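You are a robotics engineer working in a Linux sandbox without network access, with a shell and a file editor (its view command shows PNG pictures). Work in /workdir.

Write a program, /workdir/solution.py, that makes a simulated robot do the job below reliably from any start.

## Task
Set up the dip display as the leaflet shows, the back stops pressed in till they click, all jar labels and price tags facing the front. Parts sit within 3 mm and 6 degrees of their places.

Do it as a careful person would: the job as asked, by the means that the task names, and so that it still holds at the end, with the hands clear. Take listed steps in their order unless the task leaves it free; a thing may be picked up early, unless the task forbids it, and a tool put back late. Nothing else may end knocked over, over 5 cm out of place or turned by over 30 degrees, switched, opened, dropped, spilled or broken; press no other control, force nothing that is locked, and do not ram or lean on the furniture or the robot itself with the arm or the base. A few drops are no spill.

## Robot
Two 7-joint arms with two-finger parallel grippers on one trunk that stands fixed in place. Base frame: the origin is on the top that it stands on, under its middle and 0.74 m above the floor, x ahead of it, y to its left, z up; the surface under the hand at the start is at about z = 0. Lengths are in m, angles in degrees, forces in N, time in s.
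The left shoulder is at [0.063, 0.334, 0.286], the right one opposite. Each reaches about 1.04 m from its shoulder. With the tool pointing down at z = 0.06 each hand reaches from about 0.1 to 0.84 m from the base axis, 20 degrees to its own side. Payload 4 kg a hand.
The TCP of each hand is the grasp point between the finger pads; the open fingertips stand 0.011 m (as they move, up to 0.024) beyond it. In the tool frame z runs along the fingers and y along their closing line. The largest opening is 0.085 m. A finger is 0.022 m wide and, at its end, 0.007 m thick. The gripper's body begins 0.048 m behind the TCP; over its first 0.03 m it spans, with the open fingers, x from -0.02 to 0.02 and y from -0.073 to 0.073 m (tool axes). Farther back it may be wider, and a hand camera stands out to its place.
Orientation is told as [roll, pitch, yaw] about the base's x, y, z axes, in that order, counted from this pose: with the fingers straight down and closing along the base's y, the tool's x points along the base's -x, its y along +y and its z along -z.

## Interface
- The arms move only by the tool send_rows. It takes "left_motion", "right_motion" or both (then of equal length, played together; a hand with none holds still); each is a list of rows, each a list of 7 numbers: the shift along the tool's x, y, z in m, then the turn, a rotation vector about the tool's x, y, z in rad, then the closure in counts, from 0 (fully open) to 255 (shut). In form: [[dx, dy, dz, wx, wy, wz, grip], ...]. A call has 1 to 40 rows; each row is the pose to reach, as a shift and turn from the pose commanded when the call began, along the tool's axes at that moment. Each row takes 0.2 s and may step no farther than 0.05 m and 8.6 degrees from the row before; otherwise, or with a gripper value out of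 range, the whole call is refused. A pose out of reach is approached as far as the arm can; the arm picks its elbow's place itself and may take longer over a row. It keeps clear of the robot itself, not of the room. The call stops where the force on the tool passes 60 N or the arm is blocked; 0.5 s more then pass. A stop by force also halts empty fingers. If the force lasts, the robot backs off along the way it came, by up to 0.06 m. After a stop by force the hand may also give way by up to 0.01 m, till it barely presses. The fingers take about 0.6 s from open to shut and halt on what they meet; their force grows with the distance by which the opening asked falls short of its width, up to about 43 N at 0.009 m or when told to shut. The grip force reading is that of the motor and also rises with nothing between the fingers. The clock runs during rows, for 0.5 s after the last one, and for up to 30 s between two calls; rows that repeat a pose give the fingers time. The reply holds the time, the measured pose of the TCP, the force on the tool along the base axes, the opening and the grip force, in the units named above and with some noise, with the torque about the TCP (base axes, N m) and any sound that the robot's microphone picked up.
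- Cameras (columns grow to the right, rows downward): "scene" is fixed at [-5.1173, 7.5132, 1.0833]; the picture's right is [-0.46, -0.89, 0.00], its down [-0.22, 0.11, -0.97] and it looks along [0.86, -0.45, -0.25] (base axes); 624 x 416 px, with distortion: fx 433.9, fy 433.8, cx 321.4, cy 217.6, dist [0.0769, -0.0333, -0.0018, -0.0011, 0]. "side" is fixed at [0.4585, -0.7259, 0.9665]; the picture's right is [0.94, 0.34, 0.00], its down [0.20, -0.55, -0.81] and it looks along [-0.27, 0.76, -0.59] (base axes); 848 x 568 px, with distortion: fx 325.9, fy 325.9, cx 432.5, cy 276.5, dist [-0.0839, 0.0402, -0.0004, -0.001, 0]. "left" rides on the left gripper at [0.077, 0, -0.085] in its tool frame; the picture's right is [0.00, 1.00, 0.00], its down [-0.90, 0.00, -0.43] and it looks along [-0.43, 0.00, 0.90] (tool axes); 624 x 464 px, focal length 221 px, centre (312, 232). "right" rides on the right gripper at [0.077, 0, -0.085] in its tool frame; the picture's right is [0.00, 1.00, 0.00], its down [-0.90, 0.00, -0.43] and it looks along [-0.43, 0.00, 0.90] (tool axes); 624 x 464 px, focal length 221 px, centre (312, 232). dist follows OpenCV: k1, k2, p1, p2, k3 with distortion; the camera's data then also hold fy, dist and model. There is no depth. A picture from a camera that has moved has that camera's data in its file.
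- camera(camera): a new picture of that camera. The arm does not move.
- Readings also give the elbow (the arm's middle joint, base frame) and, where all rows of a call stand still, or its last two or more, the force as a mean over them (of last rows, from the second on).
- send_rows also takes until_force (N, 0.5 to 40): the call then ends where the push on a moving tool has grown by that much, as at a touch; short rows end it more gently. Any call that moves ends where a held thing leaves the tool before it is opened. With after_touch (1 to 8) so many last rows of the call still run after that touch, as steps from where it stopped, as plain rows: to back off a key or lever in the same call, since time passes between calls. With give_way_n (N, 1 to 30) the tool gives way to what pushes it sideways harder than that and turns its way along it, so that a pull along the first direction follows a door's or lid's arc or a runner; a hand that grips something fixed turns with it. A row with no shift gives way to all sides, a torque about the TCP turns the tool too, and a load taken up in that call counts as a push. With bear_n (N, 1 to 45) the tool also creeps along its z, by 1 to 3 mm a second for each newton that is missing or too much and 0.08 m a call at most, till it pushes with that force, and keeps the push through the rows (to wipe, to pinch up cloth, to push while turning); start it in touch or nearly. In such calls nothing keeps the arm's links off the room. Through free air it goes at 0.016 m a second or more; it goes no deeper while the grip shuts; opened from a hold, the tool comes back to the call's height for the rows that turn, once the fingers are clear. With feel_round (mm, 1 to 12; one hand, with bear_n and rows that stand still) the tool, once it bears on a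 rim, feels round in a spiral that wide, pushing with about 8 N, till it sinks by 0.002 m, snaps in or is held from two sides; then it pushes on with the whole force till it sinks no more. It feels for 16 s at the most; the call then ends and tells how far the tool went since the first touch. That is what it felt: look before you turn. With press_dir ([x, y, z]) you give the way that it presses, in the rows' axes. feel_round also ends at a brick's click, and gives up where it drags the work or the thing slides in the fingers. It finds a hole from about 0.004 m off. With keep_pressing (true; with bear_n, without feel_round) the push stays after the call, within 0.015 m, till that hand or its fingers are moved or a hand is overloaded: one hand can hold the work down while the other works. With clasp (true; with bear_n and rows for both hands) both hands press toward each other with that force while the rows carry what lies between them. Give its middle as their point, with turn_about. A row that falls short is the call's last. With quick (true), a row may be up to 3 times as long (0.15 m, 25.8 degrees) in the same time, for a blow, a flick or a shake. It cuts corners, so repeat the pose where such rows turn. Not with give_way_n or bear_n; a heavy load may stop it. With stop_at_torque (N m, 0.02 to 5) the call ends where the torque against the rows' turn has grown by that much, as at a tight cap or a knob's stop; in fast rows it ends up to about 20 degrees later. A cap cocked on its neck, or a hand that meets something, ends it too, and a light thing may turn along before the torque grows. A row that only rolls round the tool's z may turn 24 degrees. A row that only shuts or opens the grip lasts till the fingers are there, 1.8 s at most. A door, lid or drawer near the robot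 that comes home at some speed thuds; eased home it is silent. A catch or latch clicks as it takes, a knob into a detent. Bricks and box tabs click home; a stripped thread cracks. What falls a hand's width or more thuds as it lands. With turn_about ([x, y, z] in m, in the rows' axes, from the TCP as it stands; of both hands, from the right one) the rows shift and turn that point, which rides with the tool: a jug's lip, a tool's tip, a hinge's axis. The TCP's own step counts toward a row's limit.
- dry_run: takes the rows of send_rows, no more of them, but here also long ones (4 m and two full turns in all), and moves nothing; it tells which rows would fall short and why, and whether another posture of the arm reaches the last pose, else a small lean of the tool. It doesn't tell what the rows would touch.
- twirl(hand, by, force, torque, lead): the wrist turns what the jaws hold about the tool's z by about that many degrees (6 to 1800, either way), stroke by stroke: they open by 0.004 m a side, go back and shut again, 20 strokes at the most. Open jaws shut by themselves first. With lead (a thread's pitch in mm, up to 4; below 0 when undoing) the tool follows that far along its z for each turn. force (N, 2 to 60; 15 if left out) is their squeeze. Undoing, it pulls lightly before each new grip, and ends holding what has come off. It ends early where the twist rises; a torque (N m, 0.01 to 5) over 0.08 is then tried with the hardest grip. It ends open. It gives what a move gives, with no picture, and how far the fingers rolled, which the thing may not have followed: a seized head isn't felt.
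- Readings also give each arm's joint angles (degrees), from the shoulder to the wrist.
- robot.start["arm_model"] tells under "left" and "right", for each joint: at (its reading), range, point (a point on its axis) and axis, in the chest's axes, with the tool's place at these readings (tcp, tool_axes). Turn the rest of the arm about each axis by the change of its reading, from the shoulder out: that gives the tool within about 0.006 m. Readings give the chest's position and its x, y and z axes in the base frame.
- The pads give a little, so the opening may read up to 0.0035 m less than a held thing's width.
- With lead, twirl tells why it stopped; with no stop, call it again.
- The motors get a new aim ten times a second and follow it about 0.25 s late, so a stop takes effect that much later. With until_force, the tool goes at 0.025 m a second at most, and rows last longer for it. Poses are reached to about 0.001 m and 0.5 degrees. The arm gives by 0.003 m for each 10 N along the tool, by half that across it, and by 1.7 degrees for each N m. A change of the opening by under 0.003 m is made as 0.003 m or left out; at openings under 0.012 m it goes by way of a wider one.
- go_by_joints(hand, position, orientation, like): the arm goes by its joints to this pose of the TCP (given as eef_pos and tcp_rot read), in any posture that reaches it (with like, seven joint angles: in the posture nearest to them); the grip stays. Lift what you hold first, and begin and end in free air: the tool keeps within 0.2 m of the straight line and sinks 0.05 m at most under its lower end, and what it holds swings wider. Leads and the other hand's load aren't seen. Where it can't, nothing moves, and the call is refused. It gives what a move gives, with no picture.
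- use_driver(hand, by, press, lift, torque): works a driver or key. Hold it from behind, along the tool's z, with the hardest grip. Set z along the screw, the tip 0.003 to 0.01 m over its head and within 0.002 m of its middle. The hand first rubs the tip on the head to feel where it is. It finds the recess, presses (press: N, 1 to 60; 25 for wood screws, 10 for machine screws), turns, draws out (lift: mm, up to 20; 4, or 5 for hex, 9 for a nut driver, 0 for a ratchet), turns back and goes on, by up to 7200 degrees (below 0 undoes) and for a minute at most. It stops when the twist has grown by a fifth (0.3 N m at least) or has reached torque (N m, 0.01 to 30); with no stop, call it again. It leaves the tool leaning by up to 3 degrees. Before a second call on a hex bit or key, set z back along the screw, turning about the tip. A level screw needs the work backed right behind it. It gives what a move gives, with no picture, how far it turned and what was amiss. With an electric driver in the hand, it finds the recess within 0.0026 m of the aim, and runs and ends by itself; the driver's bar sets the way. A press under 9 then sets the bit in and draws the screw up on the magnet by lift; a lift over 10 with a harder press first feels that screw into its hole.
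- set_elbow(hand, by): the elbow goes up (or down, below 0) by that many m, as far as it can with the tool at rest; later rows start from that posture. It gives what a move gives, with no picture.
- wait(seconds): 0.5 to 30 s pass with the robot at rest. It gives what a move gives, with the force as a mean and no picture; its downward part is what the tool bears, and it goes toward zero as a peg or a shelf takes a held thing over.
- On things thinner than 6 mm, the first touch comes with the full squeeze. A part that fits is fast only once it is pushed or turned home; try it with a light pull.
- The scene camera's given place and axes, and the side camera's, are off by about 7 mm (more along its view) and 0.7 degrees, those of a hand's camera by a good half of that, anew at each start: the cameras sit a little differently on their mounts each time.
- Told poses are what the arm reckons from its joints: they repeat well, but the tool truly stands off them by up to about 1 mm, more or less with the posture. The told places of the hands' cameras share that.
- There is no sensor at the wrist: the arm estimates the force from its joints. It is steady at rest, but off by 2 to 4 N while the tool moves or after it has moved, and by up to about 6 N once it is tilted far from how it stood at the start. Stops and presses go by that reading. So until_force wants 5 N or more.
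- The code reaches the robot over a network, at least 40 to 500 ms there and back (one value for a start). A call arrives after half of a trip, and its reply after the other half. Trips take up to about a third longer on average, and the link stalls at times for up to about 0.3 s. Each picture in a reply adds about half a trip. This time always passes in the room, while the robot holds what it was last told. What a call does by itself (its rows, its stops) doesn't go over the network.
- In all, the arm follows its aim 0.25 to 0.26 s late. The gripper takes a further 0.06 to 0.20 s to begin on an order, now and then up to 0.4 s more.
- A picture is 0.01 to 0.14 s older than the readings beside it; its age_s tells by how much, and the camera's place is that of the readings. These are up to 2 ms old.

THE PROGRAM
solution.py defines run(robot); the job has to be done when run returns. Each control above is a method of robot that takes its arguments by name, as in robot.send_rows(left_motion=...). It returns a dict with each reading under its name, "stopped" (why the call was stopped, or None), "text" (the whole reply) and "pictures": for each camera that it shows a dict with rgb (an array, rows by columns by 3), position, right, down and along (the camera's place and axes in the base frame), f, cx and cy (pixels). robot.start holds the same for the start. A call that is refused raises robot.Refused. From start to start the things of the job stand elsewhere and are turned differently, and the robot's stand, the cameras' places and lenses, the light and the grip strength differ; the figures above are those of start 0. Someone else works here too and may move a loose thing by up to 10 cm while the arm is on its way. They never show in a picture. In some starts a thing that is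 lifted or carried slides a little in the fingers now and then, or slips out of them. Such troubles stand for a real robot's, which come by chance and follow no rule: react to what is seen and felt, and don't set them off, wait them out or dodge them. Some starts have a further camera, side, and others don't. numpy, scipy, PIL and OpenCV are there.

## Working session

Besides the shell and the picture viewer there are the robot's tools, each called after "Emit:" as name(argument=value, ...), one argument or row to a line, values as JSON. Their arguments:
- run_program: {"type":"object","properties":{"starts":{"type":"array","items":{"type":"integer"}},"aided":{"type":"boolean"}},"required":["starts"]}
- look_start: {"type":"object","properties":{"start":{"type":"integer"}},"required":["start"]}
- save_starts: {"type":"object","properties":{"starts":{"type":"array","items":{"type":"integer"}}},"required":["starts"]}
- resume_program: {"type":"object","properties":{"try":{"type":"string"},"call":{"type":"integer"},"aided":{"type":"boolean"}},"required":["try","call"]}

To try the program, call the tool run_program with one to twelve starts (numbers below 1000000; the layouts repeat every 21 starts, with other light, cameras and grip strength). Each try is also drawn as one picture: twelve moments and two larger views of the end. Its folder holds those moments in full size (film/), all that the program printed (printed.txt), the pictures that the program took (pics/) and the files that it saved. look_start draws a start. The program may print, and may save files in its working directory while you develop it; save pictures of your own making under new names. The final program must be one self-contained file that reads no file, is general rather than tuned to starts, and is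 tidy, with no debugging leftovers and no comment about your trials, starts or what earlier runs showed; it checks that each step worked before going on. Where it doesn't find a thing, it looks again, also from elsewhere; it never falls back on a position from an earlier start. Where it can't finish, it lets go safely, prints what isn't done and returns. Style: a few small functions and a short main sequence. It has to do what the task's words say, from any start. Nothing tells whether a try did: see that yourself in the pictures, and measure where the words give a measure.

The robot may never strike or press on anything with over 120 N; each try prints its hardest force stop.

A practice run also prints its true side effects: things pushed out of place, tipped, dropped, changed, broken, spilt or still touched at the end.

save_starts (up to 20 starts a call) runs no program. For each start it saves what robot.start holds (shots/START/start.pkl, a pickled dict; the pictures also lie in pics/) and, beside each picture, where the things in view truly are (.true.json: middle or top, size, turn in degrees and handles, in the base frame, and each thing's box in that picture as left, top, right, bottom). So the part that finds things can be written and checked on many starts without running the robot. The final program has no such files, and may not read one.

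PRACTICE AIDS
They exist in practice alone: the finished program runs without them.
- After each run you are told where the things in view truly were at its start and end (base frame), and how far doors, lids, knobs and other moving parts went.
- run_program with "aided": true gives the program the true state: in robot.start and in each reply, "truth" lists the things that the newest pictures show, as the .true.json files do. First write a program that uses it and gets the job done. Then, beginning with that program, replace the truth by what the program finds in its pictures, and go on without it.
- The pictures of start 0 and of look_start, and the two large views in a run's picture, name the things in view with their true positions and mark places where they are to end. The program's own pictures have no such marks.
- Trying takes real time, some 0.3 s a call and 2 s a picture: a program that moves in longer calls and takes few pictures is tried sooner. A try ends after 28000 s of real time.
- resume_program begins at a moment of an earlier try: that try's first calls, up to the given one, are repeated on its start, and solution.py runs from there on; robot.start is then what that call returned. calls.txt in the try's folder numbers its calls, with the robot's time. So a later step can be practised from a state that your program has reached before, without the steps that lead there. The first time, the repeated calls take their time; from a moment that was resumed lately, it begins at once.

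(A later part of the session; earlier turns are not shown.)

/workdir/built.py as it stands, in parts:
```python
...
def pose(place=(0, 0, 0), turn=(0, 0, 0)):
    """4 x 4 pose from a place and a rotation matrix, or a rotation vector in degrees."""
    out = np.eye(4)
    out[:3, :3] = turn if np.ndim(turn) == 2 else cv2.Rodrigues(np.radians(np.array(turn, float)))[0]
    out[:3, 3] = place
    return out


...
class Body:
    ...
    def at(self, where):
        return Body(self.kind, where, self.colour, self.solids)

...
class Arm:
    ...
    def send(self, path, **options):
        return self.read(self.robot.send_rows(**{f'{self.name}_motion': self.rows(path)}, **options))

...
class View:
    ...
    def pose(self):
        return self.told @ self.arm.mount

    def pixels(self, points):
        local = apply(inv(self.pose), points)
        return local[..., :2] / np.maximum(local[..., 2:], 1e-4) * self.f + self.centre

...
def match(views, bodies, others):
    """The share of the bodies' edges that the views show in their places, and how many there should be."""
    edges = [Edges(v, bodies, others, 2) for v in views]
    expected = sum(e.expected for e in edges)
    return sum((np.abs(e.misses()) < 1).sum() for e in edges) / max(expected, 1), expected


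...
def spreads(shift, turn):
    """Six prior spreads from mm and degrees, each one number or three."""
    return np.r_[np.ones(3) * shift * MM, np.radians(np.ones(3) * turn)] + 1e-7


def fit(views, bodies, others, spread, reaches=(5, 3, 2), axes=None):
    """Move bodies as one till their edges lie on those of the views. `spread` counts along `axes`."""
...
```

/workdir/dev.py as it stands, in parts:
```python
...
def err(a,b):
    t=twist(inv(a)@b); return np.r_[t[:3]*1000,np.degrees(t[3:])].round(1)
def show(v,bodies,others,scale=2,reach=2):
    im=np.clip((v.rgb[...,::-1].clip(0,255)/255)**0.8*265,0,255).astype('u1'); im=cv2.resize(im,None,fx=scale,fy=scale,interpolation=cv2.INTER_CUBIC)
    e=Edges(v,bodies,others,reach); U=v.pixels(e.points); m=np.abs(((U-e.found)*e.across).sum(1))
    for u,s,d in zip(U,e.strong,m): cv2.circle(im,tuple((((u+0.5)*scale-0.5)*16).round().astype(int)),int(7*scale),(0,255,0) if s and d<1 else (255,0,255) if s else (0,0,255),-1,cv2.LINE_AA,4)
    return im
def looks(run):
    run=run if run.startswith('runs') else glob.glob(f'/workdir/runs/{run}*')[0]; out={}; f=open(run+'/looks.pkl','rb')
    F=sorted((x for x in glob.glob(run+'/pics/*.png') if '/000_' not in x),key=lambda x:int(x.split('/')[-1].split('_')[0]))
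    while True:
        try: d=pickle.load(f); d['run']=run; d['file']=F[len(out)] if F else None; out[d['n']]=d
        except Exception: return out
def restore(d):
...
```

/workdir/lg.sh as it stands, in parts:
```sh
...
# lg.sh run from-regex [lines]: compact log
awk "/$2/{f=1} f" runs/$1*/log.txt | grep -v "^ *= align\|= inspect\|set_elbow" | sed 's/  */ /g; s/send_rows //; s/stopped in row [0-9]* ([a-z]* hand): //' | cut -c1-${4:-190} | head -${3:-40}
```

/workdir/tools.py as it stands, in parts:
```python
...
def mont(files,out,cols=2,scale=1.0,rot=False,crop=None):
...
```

```bash
cd /workdir && f() { grep -n -m1 -B$2 -A$3 "$4" runs/$1/log.txt | grep -v "= align\|= inspect\|set_elbow" | sed 's/  */ /g; s/send_rows //; s/stopped in row [0-9]* ([a-z]* hand): //; s/^[0-9]*[-:]//' | cut -c1-230; }; f 026_start77 14 62 "Mishap"
```

```text
 #117 t=170 left 10 [ 240.1 -348.1 83.7] F [0.6, -0.4, 1.6] gap 0.0 touch 
> fill #119 t=172 divider@[ 0. -34. 8.]/0
 = next_move divider@[219.2 10.9 8.1]/-6 [ 240.4 -283.8 7.6]/0.1 -> 0.469 divider@[219.2 10.9 8.1]/-6 left grasp(w4 [ 0. 0. 47.] lean0) [ 240.4 -283.8 7.6]/0.1 (0.1s)
 = next_move divider@[222.8 46.7 7.9]/-6 [ 240.4 -283.8 7.6]/0.1 -> 0.627 divider@[222.8 46.7 7.9]/-6 left grasp(w4 [ 0. 0. 47.] lean0) [ 240.4 -283.8 7.6]/0.1 (0.1s)
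 = next_move divider@[226.4 82.6 7.7]/-6 [ 240.4 -283.8 7.6]/0.1 -> 0.876 divider@[226.4 82.6 7.7]/-6 left grasp(w4 [ 3. 0. 46.] lean10) [ 240.4 -283.8 7.6]/0.1 (0.1s)
 > pick #119 t=172 left divider@[219.2 10.9 8.1]/-6 grasp(w4 [ 0. 0. 47.] lean0)
 #125 t=180 left 12 [219.2 11.1 100. ] F [0.2, 0.2, 1.2] gap 0.0159 
 look #126 left (pick) divider true-est [-0.1 -0.1 -0.1] yaw -0.2 tilt 0
 #128 t=182 left 10 [219.8 10.8 54.6] F [-0.1, -1.3, 0.6] gap 0.0159 
 > put #133 t=188 left [ 240.4 -283.8 7.6]/0.1
 #136 t=192 left [ 240.2 -282.8 178.2] F [-1.0, -0.9, 0.0] gap 0.0 the held thing left the tool ['heard: thud']
 !! put: Lost the divider has slipped out of the fingers
!! fill: Lost the divider has slipped out of the fingers
Mishap: the divider has slipped out of the fingers
> refind #136 t=192 divider@[ 240.2 -282.6 132.1]/0
 look #142 left (peek) 
 look #146 left (peek) 
 look #150 left (peek) 
 look #154 left (peek) 
 = resting [] divider@[ 240.2 -282.6 132.1]/0 [476.6 96.9 30. ] -> None (0.5s)
 look #158 left (sweep) 
 look #162 left (sweep) 
 look #166 left (sweep) 
 look #174 right (sweep) 
 look #178 right (sweep) 
 look #182 right (sweep) 
 look #186 right (peek) 
 look #190 right (peek) 
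 look #194 right (peek) 
 = resting [] divider@[ 240.2 -282.6 132.1]/0 [ 96.6 -643.1 30. ] -> divider@[ 89.1 -614.9 16.2]/112 up[-0. -1. -0.] (3.0s)
> fill #194 t=253 divider@[ 0. -34. 8.]/0
 = next_move divider@[223.2 47.1 7.7]/-6 [ 240.4 -283.8 7.6]/0.1 -> 1.61 divider@[223.2 47.1 7.7]/-6 left grasp(w4 [ 0. 0. 47.] lean0) [ 240.4 -283.8 7.6]/0.1 (0.1s)
 = next_move divider@[226.9 82.9 7.6]/-6 [ 240.4 -283.8 7.6]/0.1 -> 1.8 divider@[226.9 82.9 7.6]/-6 right grasp(w4 [ 5. 0. 46.] lean20) [ 240.4 -283.8 7.6]/0.1 (0.1s)
 = next_move divider@[ 89.1 -614.9 16.2]/112 up[-0. -1. -0.] [ 240.4 -283.8 7.6]/0.1 -> inf None None None None (0.4s)
 > pick #194 t=253 left divider@[223.2 47.1 7.7]/-6 grasp(w4 [ 0. 0. 47.] lean0)
 #204 t=274 left 12 [223.2 47.2 99.6] F [0.1, 0.7, 0.6] gap 0.0155 
 look #205 left (pick) divider true-est [-0.2 -0.2 0.3] yaw -0.1 tilt 0
 #207 t=277 left 10 [222.8 47.4 54. ] F [-0.2, -0.2, 1.0] gap 0.0155 
 > put #212 t=282 left [ 240.4 -283.8 7.6]/0.1
 #216 t=290 left 12 [ 239.6 -282. 103.6] F [0.0, 0.2, 0.6] gap 0.0041 
 look #217 left (put) divider* true-est [-0.6 -0. -2.4] yaw -0.0 tilt 0
 #222 t=295 left 12 [ 239.7 -284.2 72.5] F [-0.5, 0.8, 1.1] gap 0.0041 touch 
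 #223 t=313 left feel [ 234.6 -282.5 72.7] F [-0.6, -3.1, 9.1] gap 0.0041 
 #228 t=317 left 12 [ 239.6 -283.4 72.7] F [-0.7, -0.3, 1.4] gap 0.0041 touch 
 #229 t=334 left feel [ 233.1 -283.5 72.5] F [-0.4, -3.1, 8.1] gap 0.0041 
 #234 t=339 left 12 [ 239. -284.5 72.4] F [0.3, 0.0, 1.0] gap 0.0041 touch 
 #238 t=342 left 12 [ 239.7 -284.5 72.3] F [-0.4, -0.3, 1.8] gap 0.0041 touch 
 !! insert: Trouble the divider does not go in
 !! put: Trouble the divider does not go in
 > put #239 t=343 left [223.2 47.1 7.7]/-5.9
 #243 t=351 left 12 [222.4 46.8 104.3] F [-0.5, -0.7, 0.6] gap 0.0041 
 look #244 left (put) divider* true-est [-0.3 0.4 -2.1] yaw 0.0 tilt 0
 #249 t=356 left 12 [222.1 47.2 56.2] F [-0.2, -0.6, 0.3] gap 0.0041 touch 
 = insert left [222.2 47.3 54.1]/-5.9 3.11e-17 -> None (0.0s)
!! fill: Trouble the divider does not go in
Mishap: the divider does not go in
> fill #251 t=359 divider@[ 0. 34. 8.]/0
 = next_move divider@[223. 47. 7.9]/-6 [ 240.3 -215.8 7.8]/0.1 -> 0.239 divider@[223. 47. 7.9]/-6 left grasp(w4 [ 0. 0. 47.] lean0) [ 240.3 -215.8 7.8]/0.1 (0.1s)
 = next_move divider@[226.8 83. 7.8]/-6 [ 240.3 -215.8 7.8]/0.1 -> 0.779 divider@[226.8 83. 7.8]/-6 left grasp(w4 [ 0. 0. 47.] lean0) [ 240.3 -215.8 7.8]/0.1 (0.1s)
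 = next_move divider@[ 89.1 -614.9 16.2]/112 up[-0. -1. -0.] [ 240.3 -215.8 7.8]/0.1 -> inf None None None None (0.4s)
 > pick #251 t=359 left divider@[223. 47. 7.9]/-6 grasp(w4 [ 0. 0. 47.] lean0)
 #257 t=369 left 12 [223. 47.6 99.3] F [0.4, -0.4, 1.2] gap 0.0159 
 look #258 left (pick) divider true-est [-1.1 -0.1 0.1] yaw -0.1 tilt 0
 #260 t=372 left 10 [222.2 46.9 54.6] F [0.5, -1.4, 0.0] gap 0.0159 
 > put #265 t=377 left [ 240.3 -215.8 7.8]/0.1
 #269 t=384 left 12 [ 239.8 -215.8 104.8] F [-0.3, -0.4, 0.5] gap 0.0041 
 look #270 left (put) divider* true-est [-0.1 -0.1 0.4] yaw 0.5 tilt 0
 #275 t=390 left 12 [ 239.8 -216.5 55.3] F [0.3, 0.0, 2.2] gap 0.0041 touch 
 = insert left [ 239.4 -216.6 54.8]/-180.0 2.78e-17 -> None (0.0s)
 > press #277 t=392 divider@[ 240. -216.5 7.6]/0
```

```bash
cd /workdir && awk '/^--- 900 /,/^--- 904 /' runs/026_start70/texts.txt | cut -c1-330 | grep -v "^right\|chest\|torque\|grip_force\|allow\|elbow\|joint a"; echo; awk '/^--- 132 /,/^--- 137 /' runs/026_start77/texts.txt | cut -c1-330 | grep -v "^right\|chest\|allow\|elbow\|joint a\|tcp_rot"; grep -h "out of reach" runs/026*/texts.txt | cut -c1-200 | sort | uniq -c | head; grep -c "swing" runs/026*/log.txt
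cat > t54.py <<'EOF'
from dev import *
L=looks('026_start64'); v,W,_=restore(L[366]); ims=[]
for b in W:
    if b.kind=='stop':
        o=[x for x in W if x is not b]; s=b.at(b.pose); r=fit([v],[s],o,spreads((1,1,4),(2,2,0.5)),(9,6,3,2),pose(b.middle)); print(b.pose[:3,3],match([v],[b],o),r,err(b.pose,s.pose))
        u=v.pixels(b.middle).astype(int); ims.append(show(v,[b],o,5,3)[(u[1]-35)*5:(u[1]+35)*5,(u[0]-35)*5:(u[0]+35)*5])
mont(ims,'m1.png',3)
EOF
OMP_NUM_THREADS=1 python t54.py
```

```text
--- 900 send_rows [('left_motion', 2)]
t: 1330.2
left_eef_pos: [0.1822, -0.3944, 0.061]
left_tcp_rot: [-0.5, 10.7, 85.6]
left_ft_force: [-0.5, -2.2, 0.3]
left_mean force: [-0.49, -1.89, 0.64]
left_finger_gap: 0.0094
--- 901 send_rows [('left_motion', 4)]
t: 1331.8
left_eef_pos: [0.1817, -0.3961, 0.0858]
left_tcp_rot: [-0.4, 11.2, 86.2]
left_ft_force: [-0.1, -0.2, -2.8]
left_finger_gap: 0.0094
--- 902 send_rows [('left_motion', 6)]
t: 1333.1
left_eef_pos: [0.1814, -0.3963, 0.1299]
left_tcp_rot: [-0.4, 11.2, 86.1]
left_ft_force: [-2.1, -2.1, -2.9]
left_finger_gap: 0.0094
left hand out of reach, approached as far as the arm can: row 2 (row 2: the arm would meet the other arm; short by 0.027 m and 0.0 degrees)
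--- 903 send_rows [('left_motion', 5)]
t: 1334.9
left_eef_pos: [0.1815, -0.4049, 0.0435]
left_tcp_rot: [-0.5, 13.0, 86.1]
left_ft_force: [-3.1, -0.1, 1.6]
left_finger_gap: 0.0086
stops so far: 1, the hardest at 107 N
stopped in row 5 (left hand): the force on the tool passed its limit at 107 N (the readings are from after the stop); the commanded pose is now the measured one
--- 904 go_by_joints [('hand', 'left'), ('position', 3), ('orientation', 3), ('like', 7)]

--- 132 send_rows [('left_motion', 2)]
t: 186.2
left_eef_pos: [0.2197, 0.0122, 0.0539]
left_ft_force: [0.0, -0.8, 0.6]
left_mean force: [0.08, -0.77, 0.42]
left_torque: [0.11, 0.1, 0.03]
left_finger_gap: 0.0041
left_grip_force: 34.5
--- 133 send_rows [('left_motion', 4)]
t: 187.6
left_eef_pos: [0.2193, 0.0115, 0.0798]
left_ft_force: [-0.2, 0.0, -0.4]
left_torque: [-0.13, -0.17, -0.09]
left_finger_gap: 0.0041
left_grip_force: 34.2
--- 134 dry_run [('left_motion', 12)]
every row is in reach
--- 135 send_rows [('left_motion', 3)]
t: 189.1
left_eef_pos: [0.219, 0.0111, 0.1802]
left_ft_force: [0.9, 0.0, 0.2]
left_torque: [-0.03, 0.18, 0.04]
left_finger_gap: 0.0041
left_grip_force: 34.5
--- 136 send_rows [('left_motion', 9)]
t: 191.5
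left_eef_pos: [0.2402, -0.2828, 0.1782]
left_ft_force: [-1.0, -0.9, 0.0]
left_torque: [0.18, -0.05, -0.14]
left_finger_gap: 0.0
left_grip_force: 30.8
heard: thud
stopped in row 9 (left hand): the held thing left the tool; the commanded pose is now the measured one
--- 137 dry_run [('left_motion', 9)]
      1 left hand out of reach, approached as far as the arm can: row 2 (row 2: the arm would meet the other arm; short by 0.01 m and 0.0 degrees)
      1 left hand out of reach, approached as far as the arm can: row 2 (row 2: the arm would meet the other arm; short by 0.027 m and 0.0 degrees)
      1 left hand out of reach, approached as far as the arm can: row 4 (row 4: the arm would meet the other arm; short by 0.007 m and 0.0 degrees)
      1 left hand out of reach, approached as far as the arm can: row 4 (row 4: the arm would meet the other arm; short by 0.026 m and 0.0 degrees)
      1 left hand out of reach, approached as far as the arm can: row 5 (row 5: joint 4 at its end (1 is at the shoulder); short by 0.01 m and 0.0 degrees)
      1 right hand out of reach, approached as far as the arm can: row 1
runs/026_start64/log.txt:0
runs/026_start70/log.txt:3
runs/026_start73/log.txt:4
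runs/026_start75/log.txt:0
runs/026_start77/log.txt:0
runs/026_start78/log.txt:0
[ 0.2869 -0.2499  0.0084] (np.float64(0.25609756097560976), np.int64(82)) (np.float64(0.25301204819277107), np.int64(83)) [ 0.1 -0.  -0.6  0.2 -0.  -0.1]
[ 0.2869 -0.3179  0.0084] (np.float64(0.2463768115942029), np.int64(69)) (np.float64(0.3125), np.int64(64)) [-1.2 -0.3  1.8 -1.   3.4  0.2]
[ 0.2869 -0.1819  0.0085] (np.float64(0.3978494623655914), np.int64(93)) (np.float64(0.3978494623655914), np.int64(93)) [-0.1  0.3 -0.5  1.1  0.   0.1]Traceback (most recent call last):
  File "/workdir/t54.py", line 7, in <module>
    mont(ims,'m1.png',3)
    ~~~~^^^^^^^^^^^^^^^^
  File "/workdir/tools.py", line 14, in mont
    a=cv2.resize(a,None,fx=scale,fy=scale,interpolation=cv2.INTER_CUBIC if scale>1 else cv2.INTER_AREA)
cv2.error: OpenCV(4.12.0) /io/opencv/modules/imgproc/src/resize.cpp:4208: error: (-215:Assertion failed) !ssize.empty() in function 'resize'
```

View /workdir/m1.png

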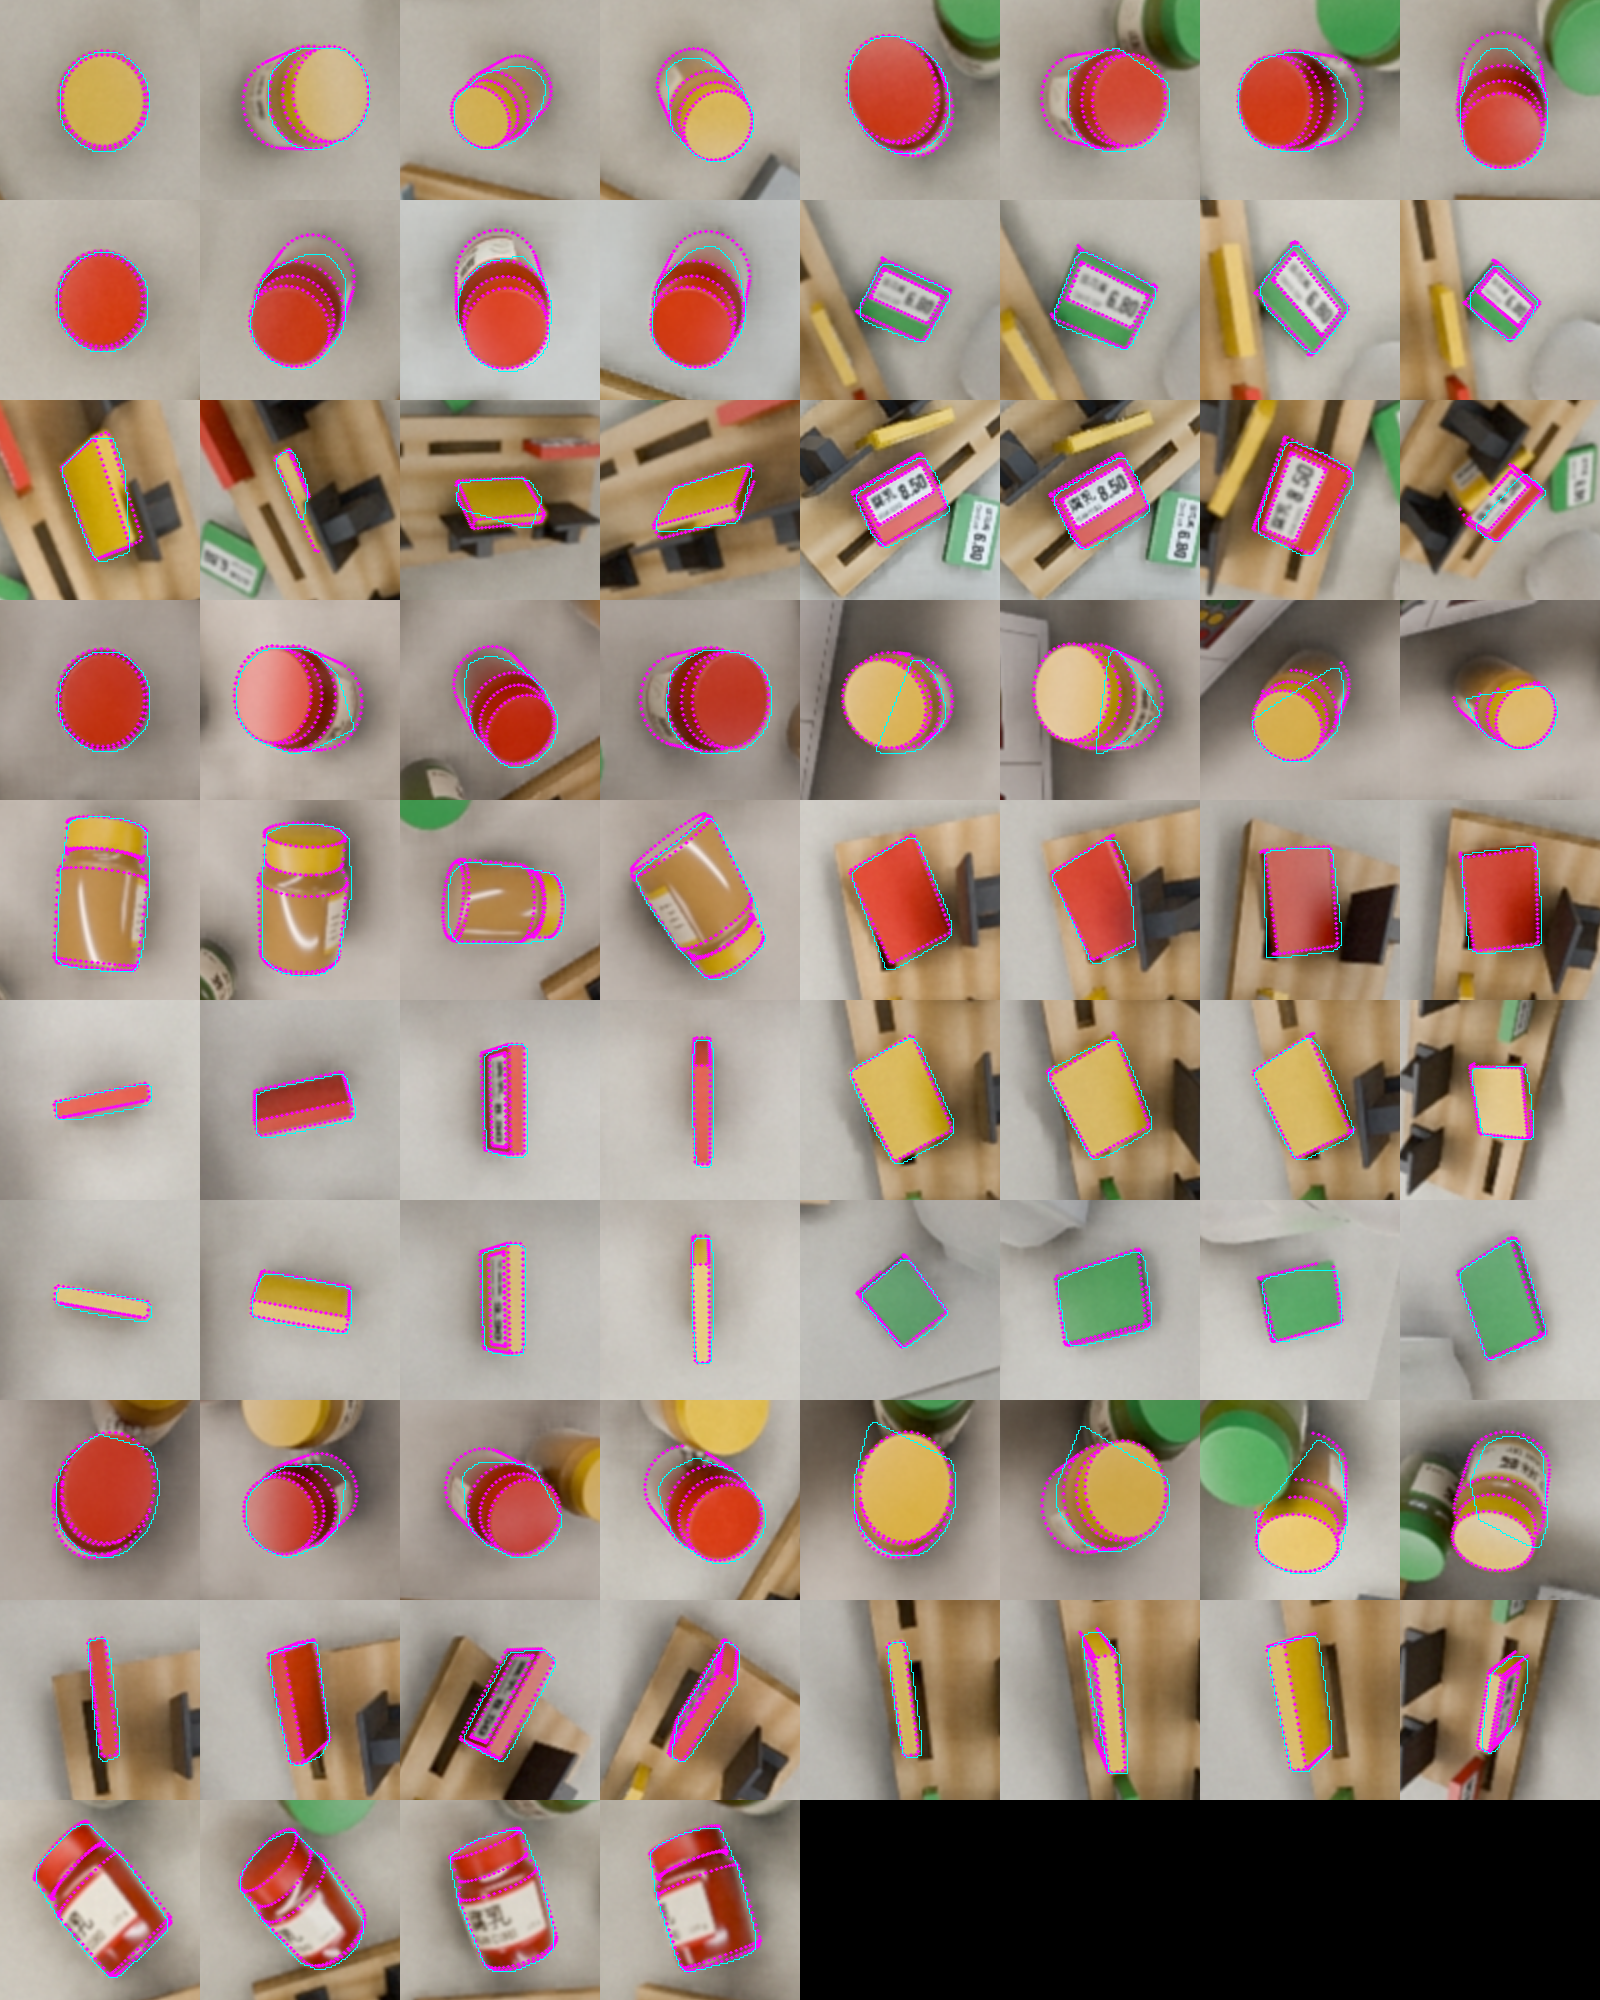

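```bash
cd /workdir; wc -l src/*.py; cat src/a_geom.py
```

```text
  333 src/a_geom.py
  245 src/b_arm.py
  343 src/c_see.py
  198 src/d_plan.py
  153 src/e_room.py
   35 src/e_s_find.py
  318 src/f_work.py
 1625 total
import collections
import contextlib
import functools
import itertools

import cv2
import numpy as np
from scipy.ndimage import maximum_filter
from scipy.optimize import least_squares, minimize
from scipy.spatial import ConvexHull
from scipy.spatial.transform import Rotation

MM = 0.001
X, Y, Z = np.eye(3)
inv = np.linalg.inv


class Trouble(Exception):
    """A step did not work."""


class Lost(Trouble):
    """A part is not where it was believed to be."""

    def __init__(self, part, how):
        super().__init__(f'the {part} {how}')
        self.part = part


# ---------------------------------------------------------------- poses

def pose(place=(0, 0, 0), turn=(0, 0, 0)):
    """4 x 4 pose from a place and a rotation matrix, or a rotation vector in degrees."""
    out = np.eye(4)
    out[:3, :3] = turn if np.ndim(turn) == 2 else cv2.Rodrigues(np.radians(np.array(turn, float)))[0]
    out[:3, 3] = place
    return out


def apply(a, points):
    return np.asarray(points) @ a[:3, :3].T + a[:3, 3]


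def shifted(a, by):
    return pose(a[:3, 3] + by, a[:3, :3])


def twist(a):
    """Shift and rotation vector (rad) of a pose."""
    return np.r_[a[:3, 3], cv2.Rodrigues(a[:3, :3].copy())[0].ravel()]


def untwist(six):
    return pose(six[:3], np.degrees(six[3:]))


def at_mm(x, y, z, yaw=0):
    return pose(np.array([x, y, z]) * MM, Z * yaw)


def apart(a, b):
    """Distance and angle (degrees) between two poses."""
    six = twist(inv(a) @ b)
    return np.linalg.norm(six[:3]), np.degrees(np.linalg.norm(six[3:]))


def unit(v):
    return v / np.linalg.norm(v, axis=-1, keepdims=True)


def heading(degrees):
    return np.array([np.cos(np.radians(degrees)), np.sin(np.radians(degrees)), 0])


def angle(a, b):
    return np.degrees(np.arccos(max(-1, min(1, a @ b / np.sqrt((a @ a) * (b @ b))))))


def frame(place, z, y):
    """The pose with this z axis and its y axis as near to `y` as can be."""
    z = unit(z)
    x = unit(np.cross(y, z))
    return pose(place, np.stack([x, np.cross(z, x), z], 1))


def yaw_of(a):
    return np.degrees(np.arctan2(a[1, 0], a[0, 0]))


# ---------------------------------------------------------------- shapes (mm; x to the back, z up)

TINTS = dict(table=(186, 178, 166), grey=(150, 157, 164), hole=(25, 25, 25), wood=(182, 138, 84),
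             white=(222, 218, 212), black=(48, 46, 46), blue=(140, 166, 182), rail=(190, 50, 42), groove=(70, 10, 8),
             red=(205, 58, 48), yellow=(222, 176, 70), green=(72, 150, 84), label=(215, 200, 175))
FILLINGS = dict(red=(110, 30, 22), yellow=(165, 115, 55), green=(60, 72, 28))
LANES = dict(red=68, yellow=0, green=-68)


class Solid:
    """A convex piece: its planes and points along its edges. One without a tint only blocks the view."""

    def __init__(self, corners, tint=None, spacing=4):
        corners = np.array(corners, float) * MM
        self.crisp = isinstance(tint, str) and tint != 'table'
        hull = ConvexHull(corners)
        _, first, face = np.unique(hull.equations.round(6) + 0.0, axis=0, return_index=True, return_inverse=True)
        self.planes = hull.equations[first]
        self.tint = np.array(TINTS.get(tint, tint) if tint else [np.nan] * 3, float)
        self.corners = corners[hull.vertices]
        points, along, faces = [], [], []
        for i, k in itertools.product(range(len(face)), range(3)):
            if face[i] < face[hull.neighbors[i, k]]:
                a, b = corners[np.delete(hull.simplices[i], k)]
                n = max(2, round(np.linalg.norm(b - a) / MM / spacing))
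                points += [a + (b - a) * (j + 0.5) / n for j in range(n)]
                along += [unit(b - a)] * n
                faces += [(face[i], face[hull.neighbors[i, k]])] * n
        self.points, self.along, self.faces = np.array(points), np.array(along), np.array(faces)


def span(size):
    return (-size, size) if np.isscalar(size) else size


def box(x, y, z, tint=None, spacing=4):
    """A box over three ranges; a single number stands for plus and minus that."""
    return Solid(list(itertools.product(span(x), span(y), span(z))), tint, spacing)


def slab(outline, half, tint):
    """An outline in x and z, as thick as 2 * half along y."""
    return Solid([(x, y, z) for x, z in outline for y in (-half, half)], tint)


def turned(profile, tint=None, sides=24, spacing=4):
    """A round solid from (radius, z) pairs."""
    return Solid([heading(360 * k / sides) * r + Z * z for r, z in profile for k in range(sides)], tint, spacing)


def slot(x, y, top, dx, dy, tint='hole'):
    return box((x - dx, x + dx), (y - dy, y + dy), (top - 0.5, top + 0.02), tint, 3)


@functools.cache
def shape(kind, colour=None):
    if kind == 'divider':
        outline = [(s * x, z) for s in (-1, 1) for x, z in ((80, 12), (80, 38), (76, 48), (66, 52))]
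        return [slab(outline, 2, 'white')] + [box((x - 10, x + 10), 2, (0, 12), 'white') for x in (-55, 55)]
    if kind == 'stop':
        return [box((-16, -13), 21.8, (12, 62), 'black', 3), box((-13, 15.5), 14, (12, 17), 'black', 3),
                slab([(-13, 17), (14, 17), (2, 54), (-13, 54)], 6, 'black'), box(8, 5, (0, 12), 'black', 3)]
    if kind == 'fence':
        return [box(2, 104, (0, 34), 'blue')]
    if kind == 'tag':
        return [box(4.5, 28, (0, 42), colour, 3), box((-4.6, -4.5), 24.5, (14, 36), 'white', 3)]
    if kind == 'flag':
        return [box(2, 40, (105, 155), 'yellow'), box(2.3, 6, (0, 105), 'white')]
    if kind == 'jar':
        return [turned([(23, 60), (23, 74)], colour),
                turned([(25, 0), (27, 3), (27, 50), (21, 60)], FILLINGS[colour])]
    if kind == 'base':
        return ([box(96, 120, (0, 20), 'grey', 6), box((-125, -96), 120, (0, 15), 'rail', 6),
                 slot(-87, 0, 20, 2.2, 104.2), slot(80, 0, 20, 2.6, 6.1)]
                + [slot(x, y, 20, 10.2, 2.2) for x in (-55, 55) for y in (-102, -34, 34, 102)]
                + [slot(47, y, 20, 8.2, 5.2) for y in (-68, 0, 68)]
                + [slot(-114, y, 15, 4.9, 28.4, 'groove') for y in (-68, 0, 68)]
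                + [box(12, y, (0, 5)) for y in ((120, 142), (-142, -120))])
    if kind == 'rack':
        return [box(115, 90, (0, 20), 'wood', 6)]
    if kind == 'board':
        return [box(55, 130, (0, 18), 'wood', 6)]
    if kind == 'table':
        return [box((-380, 460), 645, (-30, 0), 'table', 500)]
    if kind == 'backdrop':
        leaflet = [(200, 0), (460, 0), (460, 290), (335, 290)]
        return [box((245, 460), 900, (0, 135), 'table', 500), box((450, 500), 900, (0, 900), 'table', 500),
                Solid([(x, y, z) for x, z in leaflet for y in (-260, 260)], 'table', 500)]
    if kind == 'unknown':
        return [box(900, 1200, (0, 165), None, 900)]
    if kind == 'jar height':
        return [box(900, 1200, (0, 74), None, 900)]
    if kind == 'trunk':
        mast = [(x + a, b, z) for x, z in ((0, 0), (-170, 800)) for a in (-40, 30) for b in (-25, 25)]
        return [turned([(58, 0), (58, 50)], None, 12, 20), Solid(mast, None, 20)]
    if kind == 'column':
        return [turned([(radius, low), (radius, 55)], None, 36, 60) for radius, low in ((58, -286), (62, -60))]
    if kind == 'link':
        return [turned([(50, -40), (50, 420)], None, 8, 30)]
    raise KeyError(kind)


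def knuckle(gap):
    """Place (y, z in mm) of the joint behind a finger pad at this opening."""
    y = gap / MM / 2 + 7.5
    return y, np.sqrt(57.5 ** 2 - (y - 13.2) ** 2) - 77.3


def tip(gap):
    """How far the fingertips stand beyond the TCP."""
    return (knuckle(gap)[1] + 44.5) * MM


@functools.cache
def gripper(gap_mm):
    """The gripper's solids in the tool frame, the two pads first."""
    y, z = knuckle(gap_mm * MM)
    swing = np.arctan2(37, 44) - np.arctan2(y - 13.2, z + 77.3) - np.arctan2(6.1, 31.5)
    crank = 30.6 + 32.1 * np.cos(swing), 32.1 * np.sin(swing) - 83.3

    def link(side, *joints):
        return Solid([(s * half, side * (a + r * np.cos(t)), b + r * np.sin(t)) for (a, b), r, half in joints
                      for s in (-1, 1) for t in np.arange(8) * np.pi / 4])

    def block(side, half, ys, zs):
        return box(half, sorted(side * (y + v) for v in ys), [z + v for v in zs])

    solids = [block(s, 11, (-7.5, -1), (7, 44.5)) for s in (-1, 1)]
    for s in (-1, 1):
        solids += [block(s, 7.5, (-1, 5.5), (0, 38.5)),
                   link(s, ((y, z), 6, 13.5), ((y + 18, z - 6.5), 6, 13.5)),
                   link(s, ((y + 18, z - 6.5), 6, 13.5), (crank, 7, 13.5)),
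                   link(s, ((y, z), 6, 14.5), ((13.2, -77.3), 7, 19.5)),
                   link(s, (crank, 7, 13.5), ((30.6, -83.3), 9, 13.5))]
    palm = [(a * x, b * v, w) for x, v, w in ((12, 20, -48), (30, 42, -80), (38, 42, -105), (38, 42, -142))
            for a in (-1, 1) for b in (-1, 1)]
    return solids + [Solid(palm, spacing=8), box((-54, -30), 20, (-128, -84), spacing=8),
                     box((30, 80), 42, (-185, -135), spacing=10), turned([(46, -310), (42, -142)], None, 8, 15),
                     Solid([(x, v, w) for x, w in ((40, -130), (40, -110), (62, -90), (88, -79), (99, -102), (80, -122))
                            for v in (-22, 22)], spacing=8)]


class Body:
    """A thing in the room: its solids, where it is believed to be, and the holder that it stands in."""

    def __init__(self, kind, where, colour=None, solids=None):
        self.kind, self.pose, self.colour = kind, where, colour
        self.solids = solids or shape(kind, colour)
        self.holder = self.seat = None
        self.label = np.zeros((5, 360))

    def __str__(self):
        return f'{self.colour} {self.kind}' if self.colour else self.kind

    def at(self, where):
        return Body(self.kind, where, self.colour, self.solids)

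    def moved(self, shift, turn):
        """A copy of it, shifted and turned about its middle."""
        return self.at(pose(self.middle + shift, turn) @ shifted(self.pose, -self.middle))

    @property
    def upright(self):
        return self.pose[2, 2] > 0.99

    @property
    def middle(self):
        corners = np.vstack([solid.corners for solid in self.solids])
        return apply(self.pose, (corners.min(0) + corners.max(0)) / 2)

    def rests(self):
        """The ways in which it can stand or lie on a level top, about the origin; upright first."""
        turns = (Z * 0, Y * 90, X * 180) + (() if self.kind == 'jar' else (-Y * 90, X * 90, -X * 90))
        scenes = [Scene([self.at(pose(turn=turn))]) for turn in turns]
        return [pose(-(s.low.min(0) + s.high.max(0) * [1, 1, 0]) * [0.5, 0.5, 1], turn) for s, turn in zip(scenes, turns)]


# The leaflet's steps: the parts as they are to sit on the base.
STEPS = [[Body('divider', at_mm(0, y, 8)) for y in (-102, -34, 34, 102)],
         [Body('stop', at_mm(47, y, 8)) for y in LANES.values()],
         [Body('fence', at_mm(-87, 0, 6))],
         [Body('jar', at_mm(1.5, y, 20), colour) for colour, y in LANES.items()],
         [Body('jar', at_mm(-55.5, y, 20), colour) for colour, y in LANES.items()],
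         [Body('tag', at_mm(-114, y, 5), colour) for colour, y in LANES.items()],
         [Body('flag', at_mm(80, 0, 5))]]
SEATS = dict(base=sum(STEPS, []),
             rack=[Body('divider', at_mm(0, y, 8)) for y in (-72, -36, 0, 36)] + [Body('fence', at_mm(0, 72, 6, 90))],
             board=[Body('stop', at_mm(30, y, 6)) for y in (85, 10, -65)] + [Body('flag', at_mm(30, -115, 5, 90))]
             + [Body('tag', at_mm(-35, y, 5), colour) for colour, y in zip(LANES, (85, 10, -65))])


class Scene:
    """The solids of some bodies in the base frame, for clearances and lines of sight."""

    def __init__(self, bodies):
        self.solids = [s for b in bodies for s in b.solids]
        poses = [b.pose for b in bodies for _ in b.solids]
        self.planes = [s.planes @ inv(p) for s, p in zip(self.solids, poses)]
        corners = [apply(p, s.corners) for s, p in zip(self.solids, poses)]
        self.low, self.high = np.array([c.min(0) for c in corners]), np.array([c.max(0) for c in corners])
        self.owners = [b for b in bodies for _ in b.solids]
        self.skin = np.vstack(corners + [apply(p, s.points) for s, p in zip(self.solids, poses)])

    def distance(self, points, most):
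        """The least distance of the points from any solid, capped at `most`."""
        near = ((self.low < points.max(0) + most) & (self.high > points.min(0) - most)).all(1)
        for i in np.flatnonzero(near):
            close = points[((points > self.low[i] - most) & (points < self.high[i] + most)).all(1)]
            if len(close):
                most = min(most, (close @ self.planes[i][:, :3].T + self.planes[i][:, 3]).max(1).min())
            if most < -0.004:
                break
        return most

    def clearance(self, moving, where, most=0.02):
        """The gap between these solids and those of another scene at a pose, capped at `most`."""
        skin = apply(where, moving.skin)
        most = self.distance(skin, most)
        near = self.skin[((self.skin > skin.min(0) - most) & (self.skin < skin.max(0) + most)).all(1)]
        return moving.distance(apply(inv(where), near), most) if len(near) and most > -0.004 else most

    def cast(self, eye, rays, skip=None):
        """For unit rays: distance to the first solid met, its index and its shaded tint."""
        depth, hit, tints = np.full(len(rays), np.inf), np.full(len(rays), -1), np.full((len(rays), 3), np.nan)
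        middle, radius = (self.low + self.high) / 2 - eye, np.linalg.norm(self.high - self.low, axis=1) / 2
        within = (rays @ middle.T) ** 2 >= (middle ** 2).sum(1) - radius ** 2
        if skip is not None:
            within[np.arange(len(rays)), skip] = False
        for i in np.flatnonzero(within.any(0)):
            rows, planes = np.flatnonzero(within[:, i]), self.planes[i]
            slope = rays[rows] @ planes[:, :3].T + 1e-12
            t = -(planes[:, :3] @ eye + planes[:, 3]) / slope
            entry = np.where(slope < 0, t, -np.inf)
            first = entry.max(1)
            met = (first < np.where(slope > 0, t, np.inf).min(1)) & (first > 0.01) & (first < depth[rows])
            rows = rows[met]
            depth[rows], hit[rows] = first[met], i
            tints[rows] = shaded(self.solids[i].tint, planes[entry.argmax(1)[met], :3])
        return depth, hit, tints


def shaded(tint, normals):
    """The light comes from above: faces that look up are the brightest."""
    return tint * (0.72 + 0.28 * normals[..., 2:3])
```

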